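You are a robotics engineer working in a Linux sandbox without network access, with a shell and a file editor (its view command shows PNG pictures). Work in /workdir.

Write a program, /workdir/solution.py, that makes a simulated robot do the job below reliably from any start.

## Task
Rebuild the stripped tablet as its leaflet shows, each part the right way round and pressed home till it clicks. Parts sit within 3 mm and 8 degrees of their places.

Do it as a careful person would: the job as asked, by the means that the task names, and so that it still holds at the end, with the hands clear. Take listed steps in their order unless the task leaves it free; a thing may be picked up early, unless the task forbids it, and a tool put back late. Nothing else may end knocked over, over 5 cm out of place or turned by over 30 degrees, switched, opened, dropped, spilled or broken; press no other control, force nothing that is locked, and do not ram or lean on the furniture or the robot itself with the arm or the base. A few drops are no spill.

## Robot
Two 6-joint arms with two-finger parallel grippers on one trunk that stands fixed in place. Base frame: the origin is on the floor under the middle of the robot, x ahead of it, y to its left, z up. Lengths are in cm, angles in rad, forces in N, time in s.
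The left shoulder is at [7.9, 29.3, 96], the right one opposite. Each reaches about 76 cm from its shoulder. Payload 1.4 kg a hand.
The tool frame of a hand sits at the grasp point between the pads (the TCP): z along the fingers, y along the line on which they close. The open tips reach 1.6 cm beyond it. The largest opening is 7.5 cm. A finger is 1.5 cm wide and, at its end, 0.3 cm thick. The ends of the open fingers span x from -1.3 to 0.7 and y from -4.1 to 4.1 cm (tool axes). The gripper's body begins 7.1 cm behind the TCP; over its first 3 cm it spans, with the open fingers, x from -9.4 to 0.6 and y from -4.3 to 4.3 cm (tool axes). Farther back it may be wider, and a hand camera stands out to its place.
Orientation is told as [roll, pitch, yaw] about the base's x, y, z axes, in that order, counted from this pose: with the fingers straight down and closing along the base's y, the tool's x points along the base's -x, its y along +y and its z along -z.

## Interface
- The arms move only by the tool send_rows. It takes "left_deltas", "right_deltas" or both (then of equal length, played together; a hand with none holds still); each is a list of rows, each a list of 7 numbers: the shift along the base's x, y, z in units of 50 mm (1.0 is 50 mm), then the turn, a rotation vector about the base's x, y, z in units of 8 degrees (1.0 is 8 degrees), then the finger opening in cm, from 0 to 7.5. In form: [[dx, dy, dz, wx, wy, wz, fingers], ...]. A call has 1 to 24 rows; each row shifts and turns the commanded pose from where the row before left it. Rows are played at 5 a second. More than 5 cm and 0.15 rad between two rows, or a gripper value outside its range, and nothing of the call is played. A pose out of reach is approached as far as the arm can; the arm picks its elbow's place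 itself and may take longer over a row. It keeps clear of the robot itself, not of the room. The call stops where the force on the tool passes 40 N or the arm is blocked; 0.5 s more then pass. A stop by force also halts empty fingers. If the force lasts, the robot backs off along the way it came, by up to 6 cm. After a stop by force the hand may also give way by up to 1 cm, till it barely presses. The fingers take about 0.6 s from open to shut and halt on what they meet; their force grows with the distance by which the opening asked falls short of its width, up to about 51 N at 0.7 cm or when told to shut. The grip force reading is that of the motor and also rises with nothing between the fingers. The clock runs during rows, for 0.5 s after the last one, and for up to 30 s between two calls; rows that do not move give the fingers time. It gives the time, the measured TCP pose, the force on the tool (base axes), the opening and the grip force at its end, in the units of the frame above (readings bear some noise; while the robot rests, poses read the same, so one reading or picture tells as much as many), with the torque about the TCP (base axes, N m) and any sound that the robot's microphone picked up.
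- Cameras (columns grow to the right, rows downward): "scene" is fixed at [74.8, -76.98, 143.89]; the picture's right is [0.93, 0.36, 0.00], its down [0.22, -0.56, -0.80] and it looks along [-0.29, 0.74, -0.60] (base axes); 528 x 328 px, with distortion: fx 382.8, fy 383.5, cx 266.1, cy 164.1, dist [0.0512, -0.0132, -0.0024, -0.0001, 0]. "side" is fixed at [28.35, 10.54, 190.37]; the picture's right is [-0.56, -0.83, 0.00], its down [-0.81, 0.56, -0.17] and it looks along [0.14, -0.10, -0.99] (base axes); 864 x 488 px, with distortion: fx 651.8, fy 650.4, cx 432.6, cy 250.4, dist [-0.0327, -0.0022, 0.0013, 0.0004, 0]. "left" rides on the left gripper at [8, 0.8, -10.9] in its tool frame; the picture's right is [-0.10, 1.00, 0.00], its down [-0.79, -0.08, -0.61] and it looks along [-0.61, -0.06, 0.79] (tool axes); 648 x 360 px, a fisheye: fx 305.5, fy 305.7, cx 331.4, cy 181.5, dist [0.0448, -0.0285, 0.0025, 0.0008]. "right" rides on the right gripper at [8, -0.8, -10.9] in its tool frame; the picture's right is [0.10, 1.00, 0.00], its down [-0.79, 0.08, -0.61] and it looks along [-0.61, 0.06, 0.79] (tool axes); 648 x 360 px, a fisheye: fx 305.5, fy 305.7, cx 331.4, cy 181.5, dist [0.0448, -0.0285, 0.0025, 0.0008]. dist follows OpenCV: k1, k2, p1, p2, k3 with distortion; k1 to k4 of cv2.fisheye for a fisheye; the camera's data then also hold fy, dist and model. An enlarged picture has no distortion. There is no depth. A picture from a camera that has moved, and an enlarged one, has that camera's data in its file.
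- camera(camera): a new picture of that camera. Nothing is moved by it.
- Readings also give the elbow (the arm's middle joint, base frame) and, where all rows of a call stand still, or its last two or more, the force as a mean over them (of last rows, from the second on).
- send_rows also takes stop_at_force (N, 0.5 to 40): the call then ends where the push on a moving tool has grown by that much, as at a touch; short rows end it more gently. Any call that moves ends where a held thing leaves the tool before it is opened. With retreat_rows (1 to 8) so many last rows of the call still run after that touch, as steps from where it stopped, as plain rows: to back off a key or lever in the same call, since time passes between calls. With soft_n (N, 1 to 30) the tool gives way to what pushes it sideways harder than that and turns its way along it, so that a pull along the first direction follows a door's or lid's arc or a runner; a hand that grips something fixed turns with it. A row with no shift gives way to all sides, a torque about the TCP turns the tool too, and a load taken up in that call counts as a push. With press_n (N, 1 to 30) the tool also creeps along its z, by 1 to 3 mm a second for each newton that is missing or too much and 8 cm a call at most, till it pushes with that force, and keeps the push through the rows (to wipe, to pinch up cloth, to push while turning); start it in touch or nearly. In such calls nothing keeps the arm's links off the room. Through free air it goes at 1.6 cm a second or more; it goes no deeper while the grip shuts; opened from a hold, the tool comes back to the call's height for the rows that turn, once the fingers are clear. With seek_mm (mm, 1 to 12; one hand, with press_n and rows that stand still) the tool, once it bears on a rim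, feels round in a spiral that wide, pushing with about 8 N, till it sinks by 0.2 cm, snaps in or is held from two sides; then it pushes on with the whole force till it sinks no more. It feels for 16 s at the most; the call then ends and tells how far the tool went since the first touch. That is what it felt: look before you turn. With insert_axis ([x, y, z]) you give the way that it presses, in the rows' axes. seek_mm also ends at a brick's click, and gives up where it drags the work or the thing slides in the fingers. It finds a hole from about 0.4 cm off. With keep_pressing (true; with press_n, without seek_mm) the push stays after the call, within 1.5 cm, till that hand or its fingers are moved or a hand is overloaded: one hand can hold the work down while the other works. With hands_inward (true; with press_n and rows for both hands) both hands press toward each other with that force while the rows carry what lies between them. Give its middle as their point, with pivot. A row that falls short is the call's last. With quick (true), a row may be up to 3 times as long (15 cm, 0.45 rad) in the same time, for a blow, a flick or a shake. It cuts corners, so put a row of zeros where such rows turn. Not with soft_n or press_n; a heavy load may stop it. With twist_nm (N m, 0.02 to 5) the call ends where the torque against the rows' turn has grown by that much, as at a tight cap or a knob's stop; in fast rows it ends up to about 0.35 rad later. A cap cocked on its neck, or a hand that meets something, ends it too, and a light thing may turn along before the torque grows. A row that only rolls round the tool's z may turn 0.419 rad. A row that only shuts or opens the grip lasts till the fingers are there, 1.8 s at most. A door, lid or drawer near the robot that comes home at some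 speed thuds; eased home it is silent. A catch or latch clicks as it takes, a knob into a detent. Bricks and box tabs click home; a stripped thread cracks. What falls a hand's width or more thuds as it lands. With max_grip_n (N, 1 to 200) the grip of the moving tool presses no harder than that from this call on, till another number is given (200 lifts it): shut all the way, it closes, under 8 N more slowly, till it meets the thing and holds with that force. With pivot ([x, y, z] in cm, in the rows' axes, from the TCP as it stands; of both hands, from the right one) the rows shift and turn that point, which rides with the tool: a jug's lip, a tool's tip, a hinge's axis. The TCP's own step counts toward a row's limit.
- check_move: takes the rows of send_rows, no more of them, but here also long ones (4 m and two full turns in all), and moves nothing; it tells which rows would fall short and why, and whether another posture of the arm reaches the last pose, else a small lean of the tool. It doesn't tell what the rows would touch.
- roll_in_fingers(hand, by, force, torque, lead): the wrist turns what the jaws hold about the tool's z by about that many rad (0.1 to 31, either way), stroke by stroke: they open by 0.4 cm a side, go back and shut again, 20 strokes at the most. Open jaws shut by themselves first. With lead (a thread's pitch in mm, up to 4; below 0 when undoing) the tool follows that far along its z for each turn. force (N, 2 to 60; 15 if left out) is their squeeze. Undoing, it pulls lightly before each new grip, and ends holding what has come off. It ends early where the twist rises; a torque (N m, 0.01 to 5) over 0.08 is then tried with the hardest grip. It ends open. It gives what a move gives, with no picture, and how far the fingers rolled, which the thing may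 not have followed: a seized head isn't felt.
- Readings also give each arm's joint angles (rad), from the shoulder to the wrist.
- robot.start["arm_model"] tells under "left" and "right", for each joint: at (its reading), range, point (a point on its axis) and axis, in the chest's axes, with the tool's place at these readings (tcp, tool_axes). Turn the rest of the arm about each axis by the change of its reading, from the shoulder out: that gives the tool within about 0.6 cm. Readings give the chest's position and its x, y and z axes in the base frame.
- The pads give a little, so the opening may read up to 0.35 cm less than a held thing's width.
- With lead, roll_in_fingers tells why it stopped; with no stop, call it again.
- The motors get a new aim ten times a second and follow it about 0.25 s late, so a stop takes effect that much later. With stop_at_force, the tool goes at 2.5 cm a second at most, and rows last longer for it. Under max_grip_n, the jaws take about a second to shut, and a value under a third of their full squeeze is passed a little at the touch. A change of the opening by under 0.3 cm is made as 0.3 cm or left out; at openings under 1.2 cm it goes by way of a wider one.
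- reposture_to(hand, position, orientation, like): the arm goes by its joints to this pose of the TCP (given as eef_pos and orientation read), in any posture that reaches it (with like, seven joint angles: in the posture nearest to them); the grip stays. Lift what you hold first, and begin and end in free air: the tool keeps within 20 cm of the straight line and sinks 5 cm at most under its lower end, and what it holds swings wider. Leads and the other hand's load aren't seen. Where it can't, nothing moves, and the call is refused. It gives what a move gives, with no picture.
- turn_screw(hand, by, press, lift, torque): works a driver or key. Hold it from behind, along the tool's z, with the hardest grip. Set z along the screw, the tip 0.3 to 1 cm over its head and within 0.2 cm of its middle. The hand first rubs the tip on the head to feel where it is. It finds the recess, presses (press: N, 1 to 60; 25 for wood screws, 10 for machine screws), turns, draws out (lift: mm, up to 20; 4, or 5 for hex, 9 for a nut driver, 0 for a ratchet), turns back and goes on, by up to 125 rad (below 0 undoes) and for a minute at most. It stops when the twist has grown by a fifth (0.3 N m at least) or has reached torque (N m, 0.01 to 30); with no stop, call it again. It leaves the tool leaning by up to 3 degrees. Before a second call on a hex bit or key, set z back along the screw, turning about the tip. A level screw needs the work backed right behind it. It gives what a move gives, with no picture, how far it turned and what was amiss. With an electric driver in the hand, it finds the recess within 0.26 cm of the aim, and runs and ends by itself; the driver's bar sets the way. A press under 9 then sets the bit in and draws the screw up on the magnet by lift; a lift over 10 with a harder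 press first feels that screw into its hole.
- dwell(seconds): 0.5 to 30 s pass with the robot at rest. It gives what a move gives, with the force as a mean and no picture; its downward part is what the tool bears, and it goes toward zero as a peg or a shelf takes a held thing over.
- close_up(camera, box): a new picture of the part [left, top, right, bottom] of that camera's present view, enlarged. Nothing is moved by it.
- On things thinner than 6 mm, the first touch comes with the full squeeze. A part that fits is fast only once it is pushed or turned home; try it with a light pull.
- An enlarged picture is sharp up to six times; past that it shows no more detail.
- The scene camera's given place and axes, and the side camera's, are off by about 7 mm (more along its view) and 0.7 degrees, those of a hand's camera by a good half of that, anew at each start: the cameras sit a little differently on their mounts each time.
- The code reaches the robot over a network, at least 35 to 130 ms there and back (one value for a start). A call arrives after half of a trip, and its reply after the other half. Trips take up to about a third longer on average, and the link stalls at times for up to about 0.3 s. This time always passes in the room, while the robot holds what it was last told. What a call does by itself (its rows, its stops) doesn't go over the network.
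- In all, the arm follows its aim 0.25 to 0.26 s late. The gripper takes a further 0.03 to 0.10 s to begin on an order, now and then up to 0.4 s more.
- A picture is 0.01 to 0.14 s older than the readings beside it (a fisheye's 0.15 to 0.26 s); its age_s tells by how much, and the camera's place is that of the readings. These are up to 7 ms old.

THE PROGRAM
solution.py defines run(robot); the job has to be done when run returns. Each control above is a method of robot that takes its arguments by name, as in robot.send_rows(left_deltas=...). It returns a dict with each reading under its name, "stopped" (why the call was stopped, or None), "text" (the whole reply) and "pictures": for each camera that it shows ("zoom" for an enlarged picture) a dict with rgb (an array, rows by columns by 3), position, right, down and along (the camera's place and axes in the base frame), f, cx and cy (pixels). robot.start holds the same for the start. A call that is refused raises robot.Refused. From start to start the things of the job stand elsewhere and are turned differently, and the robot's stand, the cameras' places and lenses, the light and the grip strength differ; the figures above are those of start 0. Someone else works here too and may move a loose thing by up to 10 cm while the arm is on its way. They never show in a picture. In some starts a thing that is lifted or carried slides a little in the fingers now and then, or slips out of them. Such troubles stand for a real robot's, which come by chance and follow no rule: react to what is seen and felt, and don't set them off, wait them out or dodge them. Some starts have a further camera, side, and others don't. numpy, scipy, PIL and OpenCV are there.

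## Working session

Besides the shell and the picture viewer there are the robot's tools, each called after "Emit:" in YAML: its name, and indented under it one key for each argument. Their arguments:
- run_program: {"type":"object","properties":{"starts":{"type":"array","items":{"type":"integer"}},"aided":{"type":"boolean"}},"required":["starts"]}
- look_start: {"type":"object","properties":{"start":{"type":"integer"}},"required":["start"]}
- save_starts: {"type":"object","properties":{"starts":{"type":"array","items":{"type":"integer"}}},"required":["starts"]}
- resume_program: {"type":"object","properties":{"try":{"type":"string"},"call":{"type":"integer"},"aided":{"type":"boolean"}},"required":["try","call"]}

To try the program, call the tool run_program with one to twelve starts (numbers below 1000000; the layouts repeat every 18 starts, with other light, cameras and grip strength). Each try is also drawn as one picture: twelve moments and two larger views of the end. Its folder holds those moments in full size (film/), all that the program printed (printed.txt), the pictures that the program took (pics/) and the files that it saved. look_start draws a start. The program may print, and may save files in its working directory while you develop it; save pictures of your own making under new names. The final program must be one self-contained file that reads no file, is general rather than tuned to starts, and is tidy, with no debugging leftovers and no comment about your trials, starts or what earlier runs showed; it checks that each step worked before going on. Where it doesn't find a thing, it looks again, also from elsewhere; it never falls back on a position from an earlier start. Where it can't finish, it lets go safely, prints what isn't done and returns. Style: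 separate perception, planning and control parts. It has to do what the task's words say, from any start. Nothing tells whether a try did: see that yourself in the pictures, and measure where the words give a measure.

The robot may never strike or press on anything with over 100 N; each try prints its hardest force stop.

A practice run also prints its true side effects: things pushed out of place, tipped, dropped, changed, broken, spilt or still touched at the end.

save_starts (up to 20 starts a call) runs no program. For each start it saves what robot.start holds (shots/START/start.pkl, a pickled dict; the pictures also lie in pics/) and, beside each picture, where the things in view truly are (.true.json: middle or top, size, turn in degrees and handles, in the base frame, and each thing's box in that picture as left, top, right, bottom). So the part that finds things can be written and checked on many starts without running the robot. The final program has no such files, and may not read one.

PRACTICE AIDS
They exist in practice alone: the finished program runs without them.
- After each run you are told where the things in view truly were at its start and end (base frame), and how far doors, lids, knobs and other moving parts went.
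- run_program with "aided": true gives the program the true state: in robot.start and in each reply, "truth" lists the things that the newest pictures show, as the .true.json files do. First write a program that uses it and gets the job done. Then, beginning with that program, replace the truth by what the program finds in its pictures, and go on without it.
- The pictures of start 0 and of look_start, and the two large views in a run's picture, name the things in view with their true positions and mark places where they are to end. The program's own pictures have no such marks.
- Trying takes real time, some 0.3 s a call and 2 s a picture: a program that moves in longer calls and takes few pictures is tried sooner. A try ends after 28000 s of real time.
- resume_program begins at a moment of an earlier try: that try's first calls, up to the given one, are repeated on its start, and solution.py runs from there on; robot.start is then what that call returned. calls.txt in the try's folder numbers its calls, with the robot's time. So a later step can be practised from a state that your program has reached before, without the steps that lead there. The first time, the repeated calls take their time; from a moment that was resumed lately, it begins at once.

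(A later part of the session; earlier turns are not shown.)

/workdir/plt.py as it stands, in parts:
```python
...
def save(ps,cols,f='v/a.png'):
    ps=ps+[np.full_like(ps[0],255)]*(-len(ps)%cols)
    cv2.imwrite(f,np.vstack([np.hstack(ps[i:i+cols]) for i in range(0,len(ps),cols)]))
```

Emit:
run_program:
  starts: [120,121,122,123,124,125,126,127,128,129,130,131]
  aided: true

```text
start 120: the program ran to its end; ended at 1634 s after 1190 calls; force stops 0; side effects: none; picture: runs/041_start120/film.png
truly, at the start (base frame, cm): tablet main board middle [43.5, -16.3, 75.6], turned -65.0 degrees; tablet socket board middle [47.6, -25.2, 75.7], turned -65.0 degrees; large shield can middle [36.1, -16.0, 75.5], turned -65.0 degrees; small shield can middle [38.3, -20.7, 75.5], turned -65.0 degrees; copper heat sink middle [41.2, -26.7, 75.5], turned -65.0 degrees; tablet ribbon middle [59.0, -25.0, 75.6], turned -65.0 degrees; rear camera middle [34.8, 52.6, 75.8], turned -91.0 degrees; selfie camera middle [34.8, 48.4, 75.7], turned -91.0 degrees; modem middle [44.1, -33.0, 75.6], turned -65.0 degrees; headphone socket middle [34.7, 44.0, 75.7], turned -91.0 degrees; vibration motor middle [50.1, -30.5, 75.6], turned -65.0 degrees; antenna middle [34.6, 38.8, 75.7], turned -91.0 degrees; antenna middle [40.4, 40.2, 75.7], turned -91.0 degrees; tablet speaker middle [40.5, 50.6, 75.8], turned -91.0 degrees; tablet speaker middle [40.5, 45.6, 75.8], turned -91.0 degrees; tablet battery middle [38.3, 7.8, 74.9], turned 20.0 degrees
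truly, at the end (base frame, cm): tablet main board middle [54.3, 12.9, 74.7], turned -90.0 degrees; tablet socket board middle [42.3, 13.0, 74.8], turned -91.0 degrees; large shield can middle [54.9, 14.3, 75.0], turned -90.0 degrees; small shield can middle [54.9, 11.1, 75.0], turned -90.0 degrees; copper heat sink middle [54.9, 12.9, 75.3], turned -90.0 degrees; tablet ribbon middle [47.7, 13.0, 75.0], turned -91.0 degrees; rear camera middle [54.6, 22.1, 74.9], turned -91.0 degrees; selfie camera middle [55.2, 19.3, 74.8], turned -91.0 degrees; modem middle [50.4, 22.3, 74.8], turned -90.0 degrees; headphone socket middle [49.0, 2.3, 74.9], turned -91.0 degrees; vibration motor middle [47.8, 4.6, 74.8], turned -82.0 degrees; antenna middle [52.4, 3.3, 74.8], turned -90.0 degrees; antenna middle [55.4, 5.5, 74.8], turned -91.0 degrees; tablet speaker middle [43.8, 3.8, 74.9], turned -91.0 degrees; tablet speaker middle [44.0, 22.2, 74.9], turned -90.0 degrees; tablet battery middle [47.7, 17.0, 74.9], turned -91.0 degrees
Done: every part has clicked home.
calls 1190 pics 364 clock 1634 real 2525 cpu 251

start 121: the program ran to its end; ended at 1769 s after 1340 calls; force stops 0; side effects: none; picture: runs/041_start121/film.png
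truly, at the start (base frame, cm): tablet main board middle [46.2, -27.2, 75.6], turned -60.0 degrees; tablet socket board middle [51.2, -35.7, 75.7], turned -60.0 degrees; large shield can middle [38.9, -27.6, 75.5], turned -60.0 degrees; small shield can middle [41.5, -32.0, 75.5], turned -60.0 degrees; copper heat sink middle [44.9, -37.8, 75.5], turned -60.0 degrees; tablet ribbon middle [62.5, -34.5, 75.6], turned -60.0 degrees; rear camera middle [43.6, 39.4, 75.8], turned -99.0 degrees; selfie camera middle [42.9, 35.2, 75.7], turned -99.0 degrees; modem middle [48.4, -43.8, 75.6], turned -60.0 degrees; headphone socket middle [42.2, 30.9, 75.7], turned -99.0 degrees; vibration motor middle [54.2, -40.7, 75.6], turned -60.0 degrees; antenna middle [41.4, 25.8, 75.7], turned -99.0 degrees; antenna middle [47.3, 26.4, 75.7], turned -99.0 degrees; tablet speaker middle [48.9, 36.7, 75.8], turned -99.0 degrees; tablet speaker middle [48.1, 31.8, 75.8], turned -99.0 degrees; tablet battery middle [45.1, 2.6, 75.0], turned 54.0 degrees
truly, at the end (base frame, cm): tablet main board middle [56.7, 2.6, 74.7], turned -91.0 degrees; tablet socket board middle [44.7, 2.7, 74.8], turned -91.0 degrees; large shield can middle [57.3, 4.0, 75.0], turned -91.0 degrees; small shield can middle [57.2, 0.8, 75.0], turned -91.0 degrees; copper heat sink middle [57.3, 2.6, 75.3], turned -91.0 degrees; tablet ribbon middle [50.1, 2.7, 75.0], turned -91.0 degrees; rear camera middle [57.0, 11.8, 74.9], turned -91.0 degrees; selfie camera middle [57.6, 9.0, 74.8], turned -92.0 degrees; modem middle [52.8, 12.0, 74.8], turned -91.0 degrees; headphone socket middle [51.3, -8.0, 74.9], turned -91.0 degrees; vibration motor middle [50.2, -5.7, 74.8], turned -91.0 degrees; antenna middle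 [54.7, -7.0, 74.8], turned -91.0 degrees; antenna middle [57.8, -4.9, 74.8], turned -91.0 degrees; tablet speaker middle [46.1, -6.5, 74.9], turned -90.0 degrees; tablet speaker middle [46.4, 11.9, 74.9], turned -91.0 degrees; tablet battery middle [50.0, -1.3, 74.9], turned -91.0 degrees
Done: every part has clicked home.
calls 1340 pics 407 clock 1769 real 2582 cpu 222

start 122: the program ran to its end; ended at 1437 s after 1099 calls; force stops 0; side effects: none; picture: runs/041_start122/film.png
truly, at the start (base frame, cm): tablet main board middle [43.7, -5.9, 75.6], turned -84.0 degrees; tablet socket board middle [44.7, -15.6, 75.7], turned -84.0 degrees; large shield can middle [36.9, -3.1, 75.5], turned -84.0 degrees; small shield can middle [37.4, -8.2, 75.5], turned -84.0 degrees; copper heat sink middle [38.1, -14.9, 75.5], turned -84.0 degrees; tablet ribbon middle [55.4, -19.2, 75.6], turned -84.0 degrees; rear camera middle [24.6, 48.5, 75.8], turned -78.0 degrees; selfie camera middle [25.4, 44.3, 75.7], turned -78.0 degrees; modem middle [38.7, -21.8, 75.6], turned -84.0 degrees; headphone socket middle [26.3, 40.0, 75.7], turned -78.0 degrees; vibration motor middle [45.2, -21.4, 75.6], turned -84.0 degrees; antenna middle [27.4, 35.0, 75.7], turned -78.0 degrees; antenna middle [32.7, 37.6, 75.7], turned -78.0 degrees; tablet speaker middle [30.6, 47.8, 75.8], turned -78.0 degrees; tablet speaker middle [31.6, 42.9, 75.8], turned -78.0 degrees; tablet battery middle [57.2, 25.4, 74.5], turned -51.0 degrees
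truly, at the end (base frame, cm): tablet main board middle [44.4, 18.0, 74.7], turned -90.0 degrees; tablet socket board middle [32.4, 17.9, 74.8], turned -90.0 degrees; large shield can middle [45.0, 19.4, 75.0], turned -90.0 degrees; small shield can middle [45.0, 16.2, 75.0], turned -90.0 degrees; copper heat sink middle [45.0, 18.0, 75.3], turned -90.0 degrees; tablet ribbon middle [37.8, 17.9, 75.0], turned -90.0 degrees; rear camera middle [44.6, 27.2, 74.9], turned -90.0 degrees; selfie camera middle [45.2, 24.4, 74.8], turned -90.0 degrees; modem middle [40.4, 27.4, 74.8], turned -90.0 degrees; headphone socket middle [39.2, 7.3, 74.9], turned -90.0 degrees; vibration motor middle [38.0, 9.5, 74.8], turned -90.0 degrees; antenna middle [42.6, 8.4, 74.8], turned -91.0 degrees; antenna middle [45.6, 10.6, 74.8], turned -90.0 degrees; tablet speaker middle [34.0, 8.7, 74.9], turned -90.0 degrees; tablet speaker middle [34.0, 27.1, 74.9], turned -90.0 degrees; tablet battery middle [37.8, 21.9, 74.9], turned -90.0 degrees
Done: every part has clicked home.
calls 1099 pics 356 clock 1437 real 2361 cpu 236

start 123: the program ran to its end; ended at 1916 s after 1459 calls; force stops 0; side effects: none; picture: runs/041_start123/film.png
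truly, at the start (base frame, cm): tablet main board middle [51.3, -5.1, 75.6], turned -85.0 degrees; tablet socket board middle [52.1, -14.9, 75.7], turned -85.0 degrees; large shield can middle [44.6, -2.2, 75.5], turned -85.0 degrees; small shield can middle [45.0, -7.3, 75.5], turned -85.0 degrees; copper heat sink middle [45.5, -14.0, 75.5], turned -85.0 degrees; tablet ribbon middle [62.8, -18.7, 75.6], turned -85.0 degrees; rear camera middle [38.4, 54.4, 75.8], turned -95.0 degrees; selfie camera middle [38.1, 50.1, 75.7], turned -95.0 degrees; modem middle [46.0, -20.9, 75.6], turned -85.0 degrees; headphone socket middle [37.7, 45.8, 75.7], turned -95.0 degrees; vibration motor middle [52.5, -20.7, 75.6], turned -85.0 degrees; antenna middle [37.2, 40.6, 75.7], turned -95.0 degrees; antenna middle [43.1, 41.6, 75.7], turned -95.0 degrees; tablet speaker middle [44.0, 52.0, 75.8], turned -95.0 degrees; tablet speaker middle [43.6, 47.0, 75.8], turned -95.0 degrees; tablet battery middle [64.1, -6.8, 75.7], turned 144.0 degrees
truly, at the end (base frame, cm): tablet main board middle [56.4, 18.2, 74.7], turned -91.0 degrees; tablet socket board middle [44.4, 18.3, 74.8], turned -91.0 degrees; large shield can middle [57.0, 19.6, 75.0], turned -91.0 degrees; small shield can middle [56.9, 16.4, 75.0], turned -90.0 degrees; copper heat sink middle [57.0, 18.2, 75.3], turned -90.0 degrees; tablet ribbon middle [49.8, 18.3, 75.0], turned -91.0 degrees; rear camera middle [56.6, 27.4, 74.9], turned -91.0 degrees; selfie camera middle [57.2, 24.6, 74.8], turned -91.0 degrees; modem middle [52.4, 27.7, 74.8], turned -90.0 degrees; headphone socket middle [51.1, 7.7, 74.9], turned -91.0 degrees; vibration motor middle [49.9, 9.9, 74.8], turned -89.0 degrees; antenna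 middle [54.5, 8.6, 74.8], turned -90.0 degrees; antenna middle [57.5, 10.8, 74.8], turned -90.0 degrees; tablet speaker middle [45.9, 9.1, 74.9], turned -91.0 degrees; tablet speaker middle [46.0, 27.5, 74.9], turned -90.0 degrees; tablet battery middle [49.7, 14.3, 74.9], turned -90.0 degrees
Done: every part has clicked home.
calls 1459 pics 456 clock 1916 real 2910 cpu 288

start 124: the program ran to its end; ended at 1553 s after 1200 calls; force stops 0; side effects: none; picture: runs/041_start124/film.png
truly, at the start (base frame, cm): tablet main board middle [41.1, -8.9, 75.6], turned -104.0 degrees; tablet socket board middle [38.7, -18.4, 75.7], turned -104.0 degrees; large shield can middle [35.6, -4.0, 75.5], turned -104.0 degrees; small shield can middle [34.3, -9.0, 75.5], turned -104.0 degrees; copper heat sink middle [32.7, -15.5, 75.5], turned -104.0 degrees; tablet ribbon middle [47.7, -25.4, 75.6], turned -104.0 degrees; rear camera middle [24.3, 42.6, 75.8], turned -86.0 degrees; selfie camera middle [24.5, 38.3, 75.7], turned -86.0 degrees; modem middle [31.1, -22.2, 75.6], turned -104.0 degrees; headphone socket middle [24.8, 34.0, 75.7], turned -86.0 degrees; vibration motor middle [37.3, -24.1, 75.6], turned -104.0 degrees; antenna middle [25.1, 28.8, 75.7], turned -86.0 degrees; antenna middle [30.8, 30.7, 75.7], turned -86.0 degrees; tablet speaker middle [30.1, 41.1, 75.8], turned -86.0 degrees; tablet speaker middle [30.4, 36.1, 75.8], turned -86.0 degrees; tablet battery middle [50.4, -13.9, 75.7], turned 55.0 degrees
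truly, at the end (base frame, cm): tablet main board middle [44.7, 12.8, 74.7], turned -91.0 degrees; tablet socket board middle [32.7, 13.1, 74.8], turned -91.0 degrees; large shield can middle [45.4, 14.2, 75.0], turned -91.0 degrees; small shield can middle [45.3, 11.0, 75.0], turned -92.0 degrees; copper heat sink middle [45.3, 12.8, 75.3], turned -91.0 degrees; tablet ribbon middle [38.2, 13.0, 75.0], turned -91.0 degrees; rear camera middle [45.1, 22.0, 74.9], turned -92.0 degrees; selfie camera middle [45.7, 19.2, 74.8], turned -91.0 degrees; modem middle [40.9, 22.3, 74.8], turned -92.0 degrees; headphone socket middle [39.3, 2.3, 74.9], turned -91.0 degrees; vibration motor middle [38.2, 4.6, 74.8], turned -91.0 degrees; antenna middle [42.8, 3.3, 74.8], turned -91.0 degrees; antenna middle [45.8, 5.4, 74.8], turned -91.0 degrees; tablet speaker middle [34.2, 3.8, 74.9], turned -91.0 degrees; tablet speaker middle [34.5, 22.2, 74.9], turned -91.0 degrees; tablet battery middle [38.1, 9.0, 74.9], turned -91.0 degrees
Done: every part has clicked home.
calls 1200 pics 378 clock 1553 real 2492 cpu 251

start 125: the program ran to its end; ended at 1782 s after 1347 calls; force stops 0; side effects: none; picture: runs/041_start125/film.png
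truly, at the start (base frame, cm): tablet main board middle [47.5, -29.6, 75.6], turned -89.0 degrees; tablet socket board middle [47.7, -39.3, 75.7], turned -89.0 degrees; large shield can middle [41.0, -26.1, 75.5], turned -89.0 degrees; small shield can middle [41.1, -31.3, 75.5], turned -89.0 degrees; copper heat sink middle [41.2, -38.0, 75.5], turned -89.0 degrees; tablet ribbon middle [58.1, -43.8, 75.6], turned -89.0 degrees; rear camera middle [37.5, 35.6, 75.8], turned -90.0 degrees; selfie camera middle [37.5, 31.3, 75.7], turned -90.0 degrees; modem middle [41.3, -44.9, 75.6], turned -89.0 degrees; headphone socket middle [37.6, 27.0, 75.7], turned -90.0 degrees; vibration motor middle [47.8, -45.1, 75.6], turned -89.0 degrees; antenna middle [37.6, 21.8, 75.7], turned -90.0 degrees; antenna middle [43.3, 23.4, 75.7], turned -90.0 degrees; tablet speaker middle [43.3, 33.8, 75.8], turned -90.0 degrees; tablet speaker middle [43.3, 28.8, 75.8], turned -90.0 degrees; tablet battery middle [47.3, -23.0, 75.4], turned 93.0 degrees
truly, at the end (base frame, cm): tablet main board middle [57.8, -2.4, 74.7], turned -92.0 degrees; tablet socket board middle [45.8, -2.0, 74.8], turned -92.0 degrees; large shield can middle [58.4, -1.0, 75.0], turned -92.0 degrees; small shield can middle [58.3, -4.2, 75.0], turned -91.0 degrees; copper heat sink middle [58.4, -2.4, 75.3], turned -92.0 degrees; tablet ribbon middle [51.2, -2.2, 75.0], turned -92.0 degrees; rear camera middle [58.2, 6.8, 74.9], turned -92.0 degrees; selfie camera middle [58.8, 4.0, 74.8], turned -91.0 degrees; modem middle [54.0, 7.1, 74.8], turned -92.0 degrees; headphone socket middle [52.3, -12.8, 74.9], turned -91.0 degrees; vibration motor middle [51.1, -10.6, 74.8], turned -91.0 degrees; antenna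 middle [55.7, -11.9, 74.8], turned -92.0 degrees; antenna middle [58.8, -9.8, 74.8], turned -92.0 degrees; tablet speaker middle [47.1, -11.3, 74.9], turned -92.0 degrees; tablet speaker middle [47.6, 7.1, 74.9], turned -91.0 degrees; tablet battery middle [51.3, 1.8, 74.9], turned -91.0 degrees
Done: every part has clicked home.
calls 1347 pics 414 clock 1782 real 2731 cpu 266

start 126: the program ran to its end; ended at 2133 s after 1752 calls; force stops 0; side effects: none; picture: runs/041_start126/film.png
truly, at the start (base frame, cm): tablet main board middle [55.5, -11.2, 75.6], turned -104.0 degrees; tablet socket board middle [53.0, -20.7, 75.7], turned -104.0 degrees; large shield can middle [50.0, -6.2, 75.5], turned -104.0 degrees; small shield can middle [48.7, -11.3, 75.5], turned -104.0 degrees; copper heat sink middle [47.1, -17.8, 75.5], turned -104.0 degrees; tablet ribbon middle [61.9, -27.9, 75.6], turned -106.0 degrees; rear camera middle [42.3, 49.1, 75.8], turned -80.0 degrees; selfie camera middle [43.1, 45.0, 75.7], turned -80.0 degrees; modem middle [45.4, -24.4, 75.6], turned -104.0 degrees; headphone socket middle [43.8, 40.7, 75.7], turned -80.0 degrees; vibration motor middle [51.6, -26.3, 75.6], turned -104.0 degrees; antenna middle [44.8, 35.6, 75.7], turned -80.0 degrees; antenna middle [50.2, 38.1, 75.7], turned -80.0 degrees; tablet speaker middle [48.3, 48.3, 75.8], turned -80.0 degrees; tablet speaker middle [49.2, 43.4, 75.8], turned -80.0 degrees; tablet battery middle [63.9, -22.6, 75.7], turned 30.0 degrees
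truly, at the end (base frame, cm): tablet main board middle [57.7, 13.4, 74.7], turned -89.0 degrees; tablet socket board middle [45.7, 13.3, 74.8], turned -90.0 degrees; large shield can middle [58.2, 14.8, 75.0], turned -89.0 degrees; small shield can middle [58.3, 11.6, 75.0], turned -90.0 degrees; copper heat sink middle [58.3, 13.4, 75.3], turned -90.0 degrees; tablet ribbon middle [51.1, 13.4, 75.0], turned -90.0 degrees; rear camera middle [57.8, 22.6, 74.9], turned -90.0 degrees; selfie camera middle [58.4, 19.8, 74.8], turned -89.0 degrees; modem middle [53.6, 22.7, 74.8], turned -89.0 degrees; headphone socket middle [52.6, 2.7, 74.9], turned -90.0 degrees; vibration motor middle [51.3, 4.9, 74.8], turned -90.0 degrees; antenna middle [58.9, 6.0, 74.8], turned -91.0 degrees; antenna middle [55.9, 3.8, 74.8], turned -89.0 degrees; tablet speaker middle [47.3, 4.1, 74.9], turned -90.0 degrees; tablet speaker middle [47.2, 22.5, 74.9], turned -90.0 degrees; tablet battery middle [51.1, 9.3, 74.9], turned -89.0 degrees
Done: every part has clicked home.
calls 1752 pics 539 clock 2133 real 3179 cpu 264

start 127: the program ran to its end; ended at 1536 s after 1212 calls; force stops 0; side effects: none; picture: runs/041_start127/film.png
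truly, at the start (base frame, cm): tablet main board middle [35.1, -15.2, 75.6], turned -90.0 degrees; tablet socket board middle [35.1, -25.0, 75.7], turned -90.0 degrees; large shield can middle [28.6, -11.7, 75.5], turned -90.0 degrees; small shield can middle [28.6, -16.9, 75.5], turned -90.0 degrees; copper heat sink middle [28.6, -23.6, 75.5], turned -90.0 degrees; tablet ribbon middle [45.5, -29.6, 75.6], turned -90.0 degrees; rear camera middle [27.3, 49.4, 75.8], turned -94.0 degrees; selfie camera middle [27.0, 45.2, 75.7], turned -94.0 degrees; modem middle [28.6, -30.5, 75.6], turned -90.0 degrees; headphone socket middle [26.7, 40.8, 75.7], turned -94.0 degrees; vibration motor middle [35.1, -30.8, 75.6], turned -90.0 degrees; antenna middle [26.3, 35.7, 75.7], turned -94.0 degrees; antenna middle [32.1, 36.8, 75.7], turned -94.0 degrees; tablet speaker middle [32.9, 47.2, 75.8], turned -94.0 degrees; tablet speaker middle [32.5, 42.2, 75.8], turned -94.0 degrees; tablet battery middle [28.5, 7.6, 74.9], turned -143.0 degrees
truly, at the end (base frame, cm): tablet main board middle [44.3, 7.5, 74.7], turned -90.0 degrees; tablet socket board middle [32.3, 7.5, 74.8], turned -89.0 degrees; large shield can middle [44.9, 8.9, 75.0], turned -90.0 degrees; small shield can middle [44.9, 5.7, 75.0], turned -89.0 degrees; copper heat sink middle [44.9, 7.5, 75.3], turned -90.0 degrees; tablet ribbon middle [37.8, 7.5, 75.0], turned -90.0 degrees; rear camera middle [44.5, 16.7, 74.9], turned -89.0 degrees; selfie camera middle [45.1, 13.9, 74.8], turned -90.0 degrees; modem middle [40.3, 16.9, 74.8], turned -90.0 degrees; headphone socket middle [39.1, -3.1, 74.9], turned -94.0 degrees; vibration motor middle [37.9, -0.9, 74.8], turned -90.0 degrees; antenna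 middle [42.5, -2.1, 74.8], turned -90.0 degrees; antenna middle [45.5, 0.1, 74.8], turned -91.0 degrees; tablet speaker middle [33.9, -1.7, 74.9], turned -90.0 degrees; tablet speaker middle [33.9, 16.7, 74.9], turned -90.0 degrees; tablet battery middle [37.7, 3.5, 74.9], turned -90.0 degrees
Done: every part has clicked home.
calls 1212 pics 378 clock 1536 real 2512 cpu 242

start 128: the program ran to its end; ended at 1986 s after 1397 calls; force stops 0; side effects: none; picture: runs/041_start128/film.png
truly, at the start (base frame, cm): tablet main board middle [58.3, -27.3, 75.6], turned -102.0 degrees; tablet socket board middle [56.3, -36.9, 75.7], turned -102.0 degrees; large shield can middle [52.7, -22.6, 75.5], turned -102.0 degrees; small shield can middle [51.6, -27.7, 75.5], turned -102.0 degrees; copper heat sink middle [50.3, -34.3, 75.5], turned -102.0 degrees; tablet ribbon middle [65.5, -43.6, 75.6], turned -102.0 degrees; rear camera middle [48.1, 37.8, 75.8], turned -107.0 degrees; selfie camera middle [46.9, 33.8, 75.7], turned -107.0 degrees; modem middle [48.9, -41.0, 75.6], turned -102.0 degrees; headphone socket middle [45.7, 29.6, 75.7], turned -107.0 degrees; vibration motor middle [55.2, -42.7, 75.6], turned -102.0 degrees; antenna middle [44.2, 24.6, 75.7], turned -107.0 degrees; antenna middle [50.1, 24.5, 75.7], turned -107.0 degrees; tablet speaker middle [53.1, 34.4, 75.8], turned -107.0 degrees; tablet speaker middle [51.7, 29.6, 75.8], turned -107.0 degrees; tablet battery middle [44.4, -16.7, 74.5], turned -90.0 degrees
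truly, at the end (base frame, cm): tablet main board middle [61.8, -1.0, 74.7], turned -88.0 degrees; tablet socket board middle [49.8, -1.3, 74.8], turned -89.0 degrees; large shield can middle [62.3, 0.4, 75.0], turned -88.0 degrees; small shield can middle [62.4, -2.8, 75.0], turned -88.0 degrees; copper heat sink middle [62.4, -1.0, 75.3], turned -88.0 degrees; tablet ribbon middle [55.2, -1.2, 75.0], turned -88.0 degrees; rear camera middle [61.7, 8.2, 74.9], turned -89.0 degrees; selfie camera middle [62.4, 5.4, 74.8], turned -89.0 degrees; modem middle [57.5, 8.3, 74.8], turned -88.0 degrees; headphone socket middle [56.9, -11.7, 74.9], turned -88.0 degrees; vibration motor middle [55.6, -9.6, 74.8], turned -88.0 degrees; antenna middle [60.2, -10.6, 74.8], turned -88.0 degrees; antenna middle [63.2, -8.4, 74.8], turned -87.0 degrees; tablet speaker middle [51.6, -10.5, 74.9], turned -88.0 degrees; tablet speaker middle [51.1, 7.9, 74.9], turned -88.0 degrees; tablet battery middle [55.3, -5.2, 74.9], turned -89.0 degrees
Done: every part has clicked home.
calls 1397 pics 423 clock 1986 real 2970 cpu 313

start 129: the program ran to its end; ended at 1738 s after 1378 calls; force stops 0; side effects: none; picture: runs/041_start129/film.png
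truly, at the start (base frame, cm): tablet main board middle [41.5, -26.3, 75.6], turned -87.0 degrees; tablet socket board middle [42.1, -36.1, 75.7], turned -87.0 degrees; large shield can middle [34.8, -23.3, 75.5], turned -87.0 degrees; small shield can middle [35.1, -28.5, 75.5], turned -87.0 degrees; copper heat sink middle [35.5, -35.2, 75.5], turned -87.0 degrees; tablet ribbon middle [52.7, -40.2, 75.6], turned -87.0 degrees; rear camera middle [36.6, 33.0, 75.8], turned -91.0 degrees; selfie camera middle [36.5, 28.7, 75.7], turned -91.0 degrees; modem middle [36.0, -42.1, 75.6], turned -87.0 degrees; headphone socket middle [36.4, 24.4, 75.7], turned -91.0 degrees; vibration motor middle [42.5, -42.0, 75.6], turned -87.0 degrees; antenna middle [36.3, 19.2, 75.7], turned -91.0 degrees; antenna middle [42.1, 20.6, 75.7], turned -91.0 degrees; tablet speaker middle [42.3, 31.0, 75.8], turned -91.0 degrees; tablet speaker middle [42.2, 26.0, 75.8], turned -91.0 degrees; tablet battery middle [41.1, -1.8, 75.0], turned 21.0 degrees
truly, at the end (base frame, cm): tablet main board middle [52.8, -1.7, 74.7], turned -87.0 degrees; tablet socket board middle [40.8, -2.2, 74.8], turned -88.0 degrees; large shield can middle [53.4, -0.3, 75.0], turned -88.0 degrees; small shield can middle [53.5, -3.5, 75.0], turned -88.0 degrees; copper heat sink middle [53.4, -1.7, 75.3], turned -88.0 degrees; tablet ribbon middle [46.3, -2.0, 75.0], turned -88.0 degrees; rear camera middle [52.6, 7.5, 74.9], turned -87.0 degrees; selfie camera middle [53.4, 4.7, 74.8], turned -89.0 degrees; modem middle [48.4, 7.5, 74.8], turned -88.0 degrees; headphone socket middle [48.1, -12.5, 74.9], turned -87.0 degrees; vibration motor middle [46.8, -10.4, 74.8], turned -88.0 degrees; antenna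 middle [51.5, -11.4, 74.8], turned -87.0 degrees; antenna middle [54.4, -9.0, 74.8], turned -88.0 degrees; tablet speaker middle [42.8, -11.3, 74.9], turned -88.0 degrees; tablet speaker middle [42.1, 7.0, 74.9], turned -87.0 degrees; tablet battery middle [46.4, -6.0, 74.9], turned -88.0 degrees
Done: every part has clicked home.
calls 1378 pics 439 clock 1738 real 2694 cpu 257

start 130: the program ran to its end; ended at 1864 s after 1437 calls; force stops 0; side effects: none; picture: runs/041_start130/film.png
truly, at the start (base frame, cm): tablet main board middle [45.9, -16.8, 75.6], turned -90.0 degrees; tablet socket board middle [45.9, -26.6, 75.7], turned -90.0 degrees; large shield can middle [39.4, -13.4, 75.5], turned -90.0 degrees; small shield can middle [39.4, -18.6, 75.5], turned -90.0 degrees; copper heat sink middle [39.4, -25.3, 75.5], turned -90.0 degrees; tablet ribbon middle [56.3, -31.2, 75.6], turned -90.0 degrees; rear camera middle [40.2, 46.2, 75.8], turned -86.0 degrees; selfie camera middle [40.5, 41.9, 75.7], turned -86.0 degrees; modem middle [39.4, -32.2, 75.6], turned -90.0 degrees; headphone socket middle [40.9, 37.6, 75.7], turned -86.0 degrees; vibration motor middle [45.9, -32.5, 75.6], turned -90.0 degrees; antenna middle [41.2, 32.4, 75.7], turned -86.0 degrees; antenna middle [46.9, 34.4, 75.7], turned -86.0 degrees; tablet speaker middle [46.1, 44.8, 75.8], turned -86.0 degrees; tablet speaker middle [46.5, 39.8, 75.8], turned -86.0 degrees; tablet battery middle [70.9, 15.0, 74.5], turned -169.0 degrees
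truly, at the end (base frame, cm): tablet main board middle [58.5, 7.3, 74.7], turned -91.0 degrees; tablet socket board middle [46.5, 7.4, 74.8], turned -91.0 degrees; large shield can middle [59.1, 8.7, 75.0], turned -91.0 degrees; small shield can middle [59.1, 5.5, 75.0], turned -91.0 degrees; copper heat sink middle [59.1, 7.3, 75.3], turned -91.0 degrees; tablet ribbon middle [51.9, 7.4, 75.0], turned -90.0 degrees; rear camera middle [58.8, 16.5, 74.9], turned -91.0 degrees; selfie camera middle [59.3, 13.7, 74.8], turned -91.0 degrees; modem middle [54.6, 16.7, 74.8], turned -90.0 degrees; headphone socket middle [53.2, -3.2, 74.9], turned -91.0 degrees; vibration motor middle [52.0, -1.0, 74.8], turned -92.0 degrees; antenna middle [56.6, -2.3, 74.8], turned -91.0 degrees; antenna middle [59.6, -0.1, 74.8], turned -91.0 degrees; tablet speaker middle [48.0, -1.8, 74.9], turned -91.0 degrees; tablet speaker middle [48.2, 16.6, 74.9], turned -91.0 degrees; tablet battery middle [51.9, 11.4, 74.9], turned -91.0 degrees
Done: every part has clicked home.
calls 1437 pics 433 clock 1864 real 2829 cpu 263

start 131: the program ran to its end; ended at 1345 s after 1032 calls; force stops 0; side effects: none; picture: runs/041_start131/film.png
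truly, at the start (base frame, cm): tablet main board middle [42.6, -27.5, 75.6], turned -86.0 degrees; tablet socket board middle [43.3, -37.2, 75.7], turned -86.0 degrees; large shield can middle [35.9, -24.5, 75.5], turned -86.0 degrees; small shield can middle [36.2, -29.7, 75.5], turned -86.0 degrees; copper heat sink middle [36.7, -36.4, 75.5], turned -86.0 degrees; tablet ribbon middle [54.0, -41.1, 75.6], turned -86.0 degrees; rear camera middle [33.3, 28.8, 75.8], turned -88.0 degrees; selfie camera middle [33.5, 24.6, 75.7], turned -88.0 degrees; modem middle [37.2, -43.2, 75.6], turned -86.0 degrees; headphone socket middle [33.6, 20.3, 75.7], turned -88.0 degrees; vibration motor middle [43.7, -43.1, 75.6], turned -86.0 degrees; antenna middle [33.7, 15.1, 75.7], turned -88.0 degrees; antenna middle [39.4, 16.8, 75.7], turned -88.0 degrees; tablet speaker middle [39.1, 27.2, 75.8], turned -88.0 degrees; tablet speaker middle [39.3, 22.2, 75.8], turned -88.0 degrees; tablet battery middle [56.5, -19.8, 75.2], turned 28.0 degrees
truly, at the end (base frame, cm): tablet main board middle [49.2, -2.1, 74.7], turned -90.0 degrees; tablet socket board middle [37.2, -2.1, 74.8], turned -89.0 degrees; large shield can middle [49.8, -0.7, 75.0], turned -90.0 degrees; small shield can middle [49.8, -3.9, 75.0], turned -90.0 degrees; copper heat sink middle [49.8, -2.1, 75.3], turned -90.0 degrees; tablet ribbon middle [42.7, -2.0, 75.0], turned -90.0 degrees; rear camera middle [49.4, 7.1, 74.9], turned -91.0 degrees; selfie camera middle [50.0, 4.4, 74.8], turned -90.0 degrees; modem middle [45.2, 7.3, 74.8], turned -90.0 degrees; headphone socket middle [44.1, -12.7, 74.9], turned -90.0 degrees; vibration motor middle [42.9, -10.5, 74.8], turned -90.0 degrees; antenna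 middle [47.5, -11.7, 74.8], turned -90.0 degrees; antenna middle [50.5, -9.4, 74.8], turned -90.0 degrees; tablet speaker middle [38.9, -11.3, 74.9], turned -90.0 degrees; tablet speaker middle [38.8, 7.1, 74.9], turned -90.0 degrees; tablet battery middle [42.6, -6.1, 74.9], turned -90.0 degrees
Done: every part has clicked home.
calls 1032 pics 332 clock 1345 real 2279 cpu 221
```

```bash
cd /workdir && python sx.py 041 && cat sx.py | head -30 && cat > endv.py <<'E'
import sys,glob
from PIL import Image,ImageDraw
R=sorted(glob.glob('runs/%s_*'%sys.argv[1]),key=lambda r:int(r.split('start')[1]))
W=Image.new('RGB',(4*400,((len(R)+3)//4)*300))
for i,r in enumerate(R):
    im=Image.open(r+'/film.png').crop((0,600,640,1000)).crop((100,20,580,380)).resize((400,300),Image.LANCZOS); ImageDraw.Draw(im).text((4,4),r[5:],fill='yellow'); W.paste(im,(i%4*400,i//4*300))
W.save('v/end.png')
E
python endv.py 041
```

```text
start120 snap 18 pop 0 thud 0 surv@6 168s; heatsink@313 137s L3 f18 [heat sink has moved]
start121 snap 18 pop 0 thud 0 clea@93 123s [J*4,shell or a tray has moved*2]; mainboar@190 154s L3 f30 [main board can't be taken as]; mode@580 117s L2 f30 [slid]; spea@965 67s L2 f24 [arm was blocked]; batt@1077 72s L2 f18 [battery has moved]; batt@1133 62s f18 [slid]; cove@1179 228s L3 f18 [cover is not where it was,shell or a tray has moved*3]
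start122 snap 18 pop 0 thud 0 surv@6 171s
start123 snap 18 pop 0 thud 0 surv@6 186s; clea@98 18s [shell or a tray has moved]; heatsink@414 102s L2 f18 [work is not where it was]; ribb@502 125s L2 [slid]; ante@998 70s [hand has met something]; batt@1159 81s L2 f24 [battery has moved]; batt@1229 189s L3 f18 [J*2,shell or a tray has moved,battery has moved]
start124 snap 18 pop 0 thud 0 clea@66 73s L2 [held thing left tool,battery is not in fingers]; mode@475 172s L3 f24 [fingers missed modem,held thing left tool,modem is not in fingers,slid*3]; selfcame@595 42s [slid]
start125 snap 18 pop 0 thud 0 surv@6 166s; clea@94 53s [shell or a tray has moved*2]; batt@1047 139s L3 f12 [fingers missed battery]; cove@1206 190s L2 f30 [shell or a tray has moved*2]
start126 snap 19 pop 1 thud 0 clea@54 92s L2 [held thing left tool,battery is not in fingers]; clea@123 21s [shell or a tray has moved]; heatsink@458 225s L5 f18 [J,fingers missed heat sink*2]; headsock@992 199s L3 l15 [slid,hand can't be steered to its]; spea@1289 57s f30 [slid]; spea@1338 61s f24 [slid]; batt@1389 107s L2 f24 [held thing left tool,battery is not in fingers,slid]; batt@1481 223s L2 P4 f24 [POP,J]; cove@1642 147s L2 f24 [shell or a tray has moved]
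start127 snap 18 pop 0 thud 0 sockboar@191 105s L2 f12 [held thing left tool,socket board is not in finge]; selfcame@561 67s L2 [selfie camera can't be taken]; ante@783 104s L3 [held thing left tool,antenna is not in fingers,antenna can't be taken as pl]
start128 snap 18 pop 0 thud 0 clea@58 203s [J*4,battery is not where it was*2]; clea@165 82s [shell or a tray has moved]; cove@1256 215s f24 [out of reach,cover is not where it was,J,shell or a tray has moved*2]
start129 snap 18 pop 0 thud 0 clea@129 91s [shell or a tray has moved]; largcan@340 142s L3 f24 [held thing left tool,large can is not in fingers,fingers missed large can]; smalcan@454 106s L2 f12 [held thing left tool,small can is not in fingers,J]; batt@1164 97s L2 f12 [held thing left tool,battery is not in fingers]; cove@1298 111s f30 [shell or a tray has moved]
start130 snap 18 pop 0 thud 0 clea@52 28s [shell or a tray has moved]; mainboar@70 77s L2 f24 [main board can't be taken as,J]; batt@979 153s L3 f18 [battery can't be taken as pl,J*2]; cove@1145 433s L13 f30 [cover is not where it was*2,cover is other way round*10,slid,shell or a tray has moved]
start131 snap 18 pop 0 thud 0 surv@6 164s
"""sx.py RUN: only the parts with setbacks or long times"""
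import subprocess,sys,re,glob
for l in subprocess.run(['python','sm.py',sys.argv[1]],capture_output=True,text=True).stdout.strip().split('\n'):
    name,rest=l.split(' ',1); L=open(f'runs/{name}/log.txt').read()
    items=[x for x in rest.split('; ') if re.search(r'\[(?!J(\*\d)?\])',x) or int(re.search(r' (\d+)s',x)[1])>160 or re.search(r' P\d',x)]
    print(name[4:],'snap',len(re.findall('HEARD.*snap',L)),'pop',len(re.findall('HEARD.*pop',L)),'thud',len(re.findall('HEARD.*thud',L)),'; '.join(items))
```

View /workdir/v/end.png

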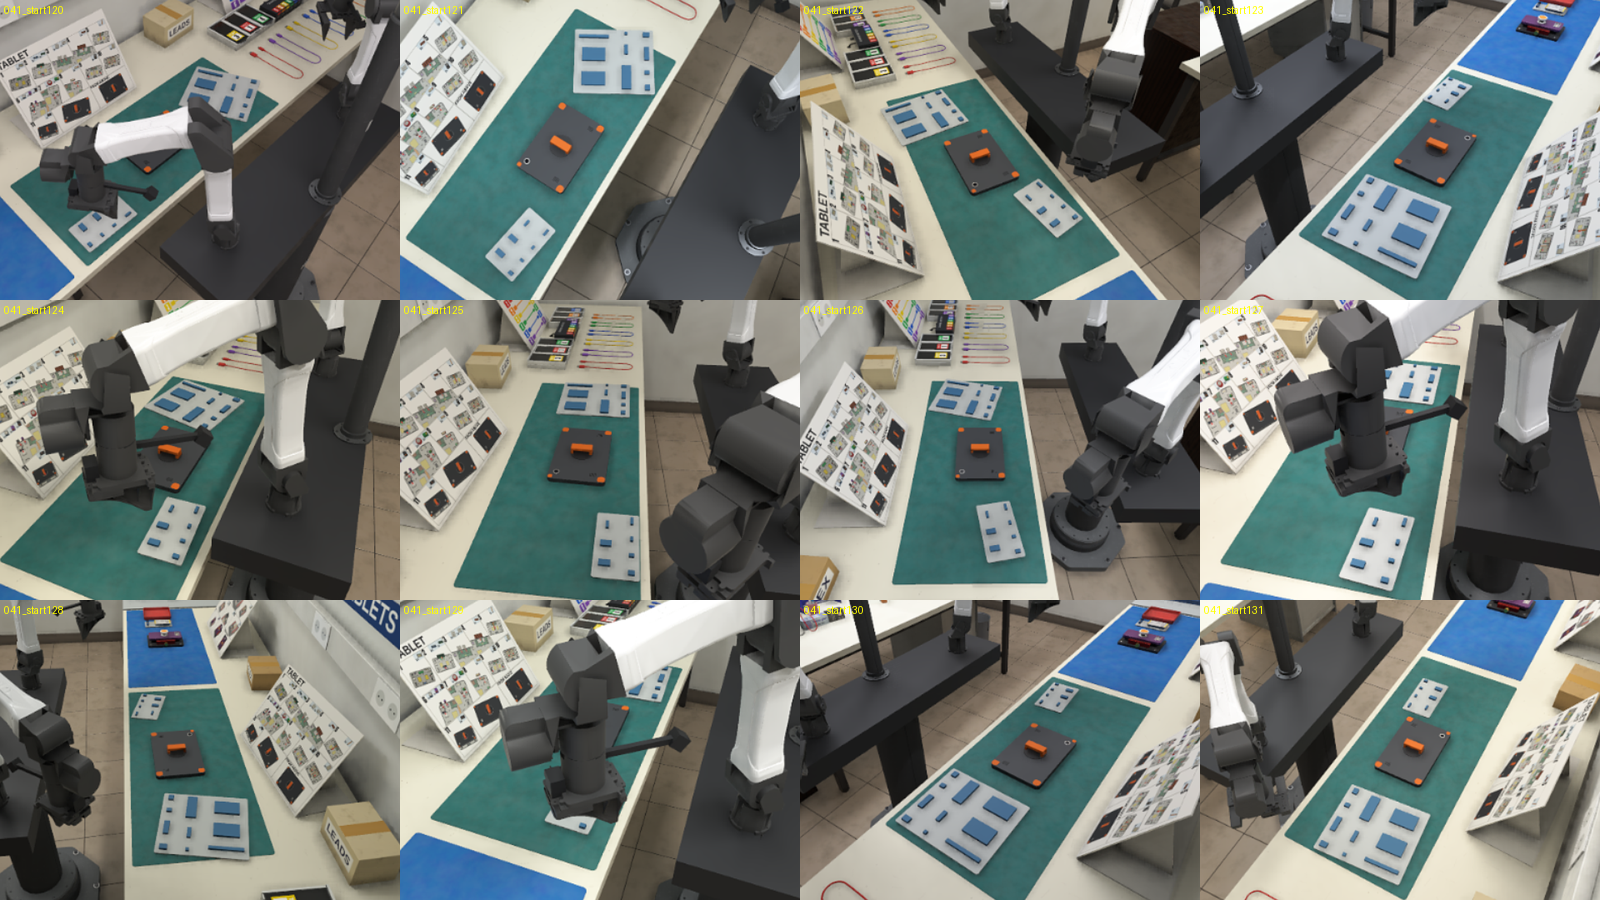

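```bash
cd /workdir && python lg.py 041_start130 1145 -s | grep -v "servo\|pushed" | cut -c1-150 | head -150; grep -n "def way_round" -A28 src/20_vision.py; grep -n "def cover" -A22 src/10_catalogue.py
```

```text
1145 DONE battery [0.008 0.018 0. 0. 0. 0.001] 
1145 CHECKPOINT 1145 == fit cover pics 354 real 2302s cpu 206s
1145 haul 3.8 against 8.9 [-4.229 -1.539 0.]
1145 slide cover left spot [10.7 6.7 0.99] shift [-4.229 -1.539 0.] pitch 10
1152 WAY 0.00 cover
1154 WAY 0.00 cover
1158 went [-5.096 -1.552 -0.954] hand turned [-0.006 0.035 0.009] lag [0.017 -0.012 0.038 0.048 -0.013 0.015]
1159 went [-5.515 -1.805 -0.886] hand turned [-0.005 0.048 0.002] lag [0.014 -0.027 0.025 0.028 -0.014 0.01]
1160 went [-5.679 -1.942 -0.789] hand turned [-0.009 0.051 0.001] lag [0.011 -0.037 0.008 0.003 -0.012 0.005]
1165 SETBACK the cover is not where it was
1171 found cover 0.91 [66.069 39.182 73.836] yaw 160 tilt 1
1171 haul 3.6 against 6.7 [-2.819 -1.026 0.]
1171 route left cost 6.7 + 0.0 pitch 38 at [0.08 -0. 1.9] w 6.2 open 7.2 7.5 [-30.853 -5.969 0.07 0. 0. -0.977] tilt 0.00
1178 SETBACK the cover is not where it was
1184 found cover 0.91 [66.655 39.434 74.337] yaw 161 tilt 1
1184 haul 3.6 against 8.4 [-3.447 -2.893 0.]
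1184 slide cover left spot [10.7 6.7 0.99] shift [-3.447 -2.893 0.] pitch 10
1194 went [-3.877 -3.043 -0.047] hand turned [-0.01 0.011 0.002] lag [0.023 0.008 0.038 0.039 -0.009 0.015]
1198 dragged to [62.476 37.783 74.142] yaw 167 tilt 0
1198 route left cost 2.1 + 0.0 pitch 28 at [0.159 -0. 1.9] w 6.2 open 7.2 7.5 [-30.853 -5.969 0.07 0. 0. -0.977] tilt 0.00
1219 WAY -1.67 cover
1219 closed w 6.16 tips at [0.191 -0.008 1.891]
1225 WAY -1.83 cover
1227 WAY -2.31 cover
1227 SETBACK the cover is the other way round
1227 route left cost 0.0 + 0.2 pitch 28 at [-0.213 0.002 1.89] w 6.3 open 7.3 None final tilt 0.00
1235 watch [-0.217 -0.476 5.015 -0.007 0.011 -0.006] 
1235 WAY -0.67 cover
1237 watch [-0.102 -0.331 0.838 -0.008 0.008 0.001] 
1237 WAY -0.73 cover
1240 watch [-0.061 -0.148 1.145 0.001 0.006 0.] 
1240 WAY -0.70 cover
1240 SETBACK the cover is the other way round
1240 route left cost 0.0 + 0.1 pitch 28 at [0.216 -0.001 1.891] w 6.3 open 7.3 None [-30.853 -5.969 0.07 0. 0. -0.454] tilt 0.00
1247 WAY -1.83 cover
1249 WAY -2.32 cover
1252 WAY -1.79 cover
1252 SETBACK the cover is the other way round
1252 route left cost 0.0 + 0.2 pitch 28 at [-0.199 0.01 1.892] w 6.3 open 7.3 None final tilt 0.00
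1260 watch [-0.149 -0.299 5.754 -0.005 0.004 -0.004] 
1260 WAY -0.74 cover
1262 watch [-0.066 -0.076 1.125 -0.006 0.004 -0.004] 
1262 WAY -0.75 cover
1264 watch [0.042 0.15 0.883 0.006 -0.001 -0.004] 
1264 WAY -0.77 cover
1264 SETBACK the cover is the other way round
1264 route left cost 0.0 + 0.2 pitch 28 at [0.197 -0.012 1.892] w 6.3 open 7.3 None [-30.853 -5.969 0.07 0. 0. 0.07] tilt 0.00
1271 WAY -1.40 cover
1273 WAY -1.57 cover
1276 WAY -1.62 cover
1276 SETBACK the cover is the other way round
1276 route left cost 0.0 + 0.2 pitch 28 at [-0.21 0.017 1.894] w 6.3 open 7.3 None final tilt 0.00
1285 watch [-0.194 -0.087 5.403 -0.004 0.002 -0.001] 
1285 WAY -0.66 cover
1287 watch [-0.14 0.043 1.285 -0.002 0.001 -0.002] 
1287 WAY -0.69 cover
1289 watch [0.049 0.322 1.319 0.007 -0.007 -0.001] 
1289 WAY -0.69 cover
1289 SETBACK the cover is the other way round
1289 route left cost 0.0 + 0.0 pitch 28 at [0.223 -0.018 1.901] w 6.3 open 7.3 None [-30.853 -5.969 0.07 0. 0. -1.501] tilt 0.00
1295 WAY -1.80 cover
1297 WAY -1.60 cover
1300 WAY -1.64 cover
1300 SETBACK the cover is the other way round
1300 route left cost 0.0 + 0.2 pitch 28 at [-0.245 0.007 1.922] w 6.3 open 7.3 None final tilt 0.00
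1301 SLID [0.086 -0.006 -0.074 -0.001 0.001 0.001]
1308 watch [-0.886 -0.173 5.546 0.001 0.014 -0.004] 
1308 WAY -0.32 cover
1310 watch [-0.737 -0.058 0.902 0.001 0.009 -0.001] 
1310 WAY -0.22 cover
1312 watch [0.129 0.412 1. 0.021 -0.007 0.003] 
1312 WAY -0.17 cover
1312 SETBACK the cover is the other way round
1312 route left cost 0.0 + 0.2 pitch 28 at [0.332 -0.012 1.997] w 6.3 open 7.3 None [-30.853 -5.969 0.07 -0. -0. -2.548] tilt 0.00
1318 WAY -1.06 cover
1320 WAY -1.05 cover
1323 WAY -1.06 cover
1323 SETBACK the cover is the other way round
1323 route left cost 0.0 + 0.2 pitch 29 at [-0.345 -0.058 2.012] w 6.3 open 7.3 None final tilt 0.00
1330 watch [1.102 -0.351 6.311 -0.006 -0.028 -0.007] 
1330 WAY -0.79 cover
1332 watch [0.162 0.058 1.451 0. -0.002 -0.004] 
1332 WAY -0.75 cover
1335 watch [0.101 0.022 1.144 -0.003 0. -0.004] 
1335 WAY -0.78 cover
1335 SETBACK the cover is the other way round
1335 route left cost 0.0 + 1.6 pitch 29 at [0.345 0.058 2.012] w 6.3 open 7.3 None [-30.853 -5.969 0.07 0. 0. -0.454] tilt 0.00
1347 landed [0.287 -0.48 -0.025 -0.022 -0.018 0.001] gap -0.34 drop 0.00
1351 lies [0.406 -0.372 -0.003 -0.006 -0.002 -0.008]
1351 route left cost 0.1 + 0.1 pitch 10 at [-0. -0.4 1.9] w 2.4 open 3.4 4.359999999999999 final tilt 0.00
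1366 WAY 0.00 cover
1366 closed w 2.36 tips at [-0.008 -0.254 1.96]
1370 WAY 0.00 cover
1376 watch [0.532 -0.14 5.763 -0.001 0.004 0.013] 
1378 watch [0.258 -0.053 1.203 -0.005 0.004 -0.004] 
1380 watch [0.147 -0.043 0.38 0. -0.002 -0.004] 
1383 watch [0.146 0.108 0.984 0.013 -0.006 -0.003] 
1385 watch [0.256 0.337 1.036 0.021 -0.009 0.] 
1387 watch [0.12 0.393 1.033 0.02 -0.002 -0.007] 
1389 watch [0.12 0.302 0.976 0.015 -0.004 -0.003] 
1392 watch [0.003 0.05 0.395 0.003 0.001 -0.003] 
1392 landed [0.004 0.049 0.155 0.003 0.001 -0.003] gap 0.12 drop 0.00
1396 watch [0.007 0.049 0.35 -0.003 0.006 -0.003] 
1396 lies [0.007 0.049 0.11 -0.003 0.006 -0.003]
1419 watch [0.119 0.117 0.233 -0.004 0.005 -0.004] 
1419 DONE cover [0.119 0.117 0.103 -0.004 0.005 -0.004] 
1419 shell at [-0.593 -3.482 0. 0. 0. 0.002]
1419 slide cover left spot [-0. 0. 3.11] shift [3.487 -0.561 0.] pitch 10
1430 went [3.74 -0.667 -0.371] hand turned [0. -0.008 -0.005] lag [-0.019 0.061 -0.005 -0.096 0.002 -0.032]
1434 SETBACK the shell or a tray has moved
1434 shell at [0.009 -0.274 0. 0. 0. 0.006]
329:def way_round(picture, model, T):
330-    """How much better a picture shows a body at T than turned half round: 1 for sure, -1 for surely not."""
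331-    (this, faces), (other, others) = (render(picture, [(model, U)]) for U in (T, T @ flat(0, 0, 0, np.pi)))
332-    shown = ((faces >= 0) & (others >= 0) & ~picture.hidden)[..., None].astype(np.float32)
333-    scale = np.clip(0.08 * picture.f[0] / T[2, 3], 1, 3)
334-
335-    def detail(image):
336-        fine, coarse = (cv2.GaussianBlur(image * shown, (0, 0), sigma)
337-                        / (cv2.GaussianBlur(shown, (0, 0), sigma)[..., None] + 0.01) for sigma in (scale, 5 * scale))
338-        return (fine - coarse) * shown
339-
340-    gain = (picture.rgb * shown).sum() / ((this * shown).sum() + 1)
341-    difference, seen = detail(gain * (this - other) / 2), detail(picture.rgb - gain * (this + other) / 2)
342-    return (difference * seen).sum() / ((difference ** 2).sum() + 1)
343-
344-
345-def clutter(picture, model, T):
346-    """The share of a body's bare faces, its underside and flanks, on which the picture shows a pattern.
347-    For the heat sink's top it is the other way round: that should show its fins."""
348-    shown, T = facing(model, T)
349-    faces, kernel = render(picture, [(shown, T)])[1], np.ones((7, 7))
350-    inner = (faces >= 0) & (cv2.dilate(faces, kernel) == cv2.erode(faces, kernel)) & ~picture.hidden
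351-    if shown is MODELS["heat sink"]:
352-        return max(0, 0.25 - 3 * (picture.pattern & inner).sum() / (inner.sum() + 30))
353-    bare = inner & ((faces % 2 == 1) | (shown is not model))
354-    return (picture.pattern & bare).sum() / (inner.sum() + 30)
355-
356-
357-# The hand's frame has the tool's axes and lies midway between the fingertips,
183:def cover():
184-    top = 0.88
185-    feet = [mark(sx * 10.78, sy * 6.8, 2.0, 2.0, 0.99, ORANGE, 0.7) for sx, sy in ((-1, -1), (1, -1), (1, 1))]
186-    posts = [box(0, sy * 2.62, 2.0, 0.8, 1.05, 2.38, ORANGE, 0.1) for sy in (-1, 1)]
187-    return Model([box(0, 0, 24, 16, 0, top, DARK, 1.2), *feet, mark(-11.13, 7.1, 1.2, 1.2, 0.99, ORANGE, 0.4),
188-                  mark(-9.2, 5.71, 1.7, 1.72, 1.02, (140, 140, 140), 0.85),
189-                  mark(-9.2, 5.71, 1.3, 1.3, 1.04, BLACK, 0.65),
190-                  mark(0, 0, 6.86, 6.86, 0.99, (40, 40, 43), 3.42), *posts,
191-                  box(0, 0, 2.36, 6.18, 2.38, 3.11, ORANGE, 0.2)], top)
192-
193-
194-MODELS = {
195-    "main board": main_board(), "socket board": socket_board(),
196-    "large can": shield_can(2.6), "small can": shield_can(1.8),
197-    "heat sink": heat_sink(), "ribbon": ribbon(), "modem": modem(),
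198-    "selfie camera": selfie_camera(), "rear camera": rear_camera(),
199-    "motor": motor(), "headphone socket": headphone_socket(),
200-    "antenna": antenna(), "speaker": speaker(), "battery": battery(), "cover": cover(),
201-}
202-
203-# Parts that look the same after this much of a turn.
204-SYMMETRY = {"large can": np.pi, "small can": np.pi, "heat sink": np.pi, "motor": 0.01}
205-
```

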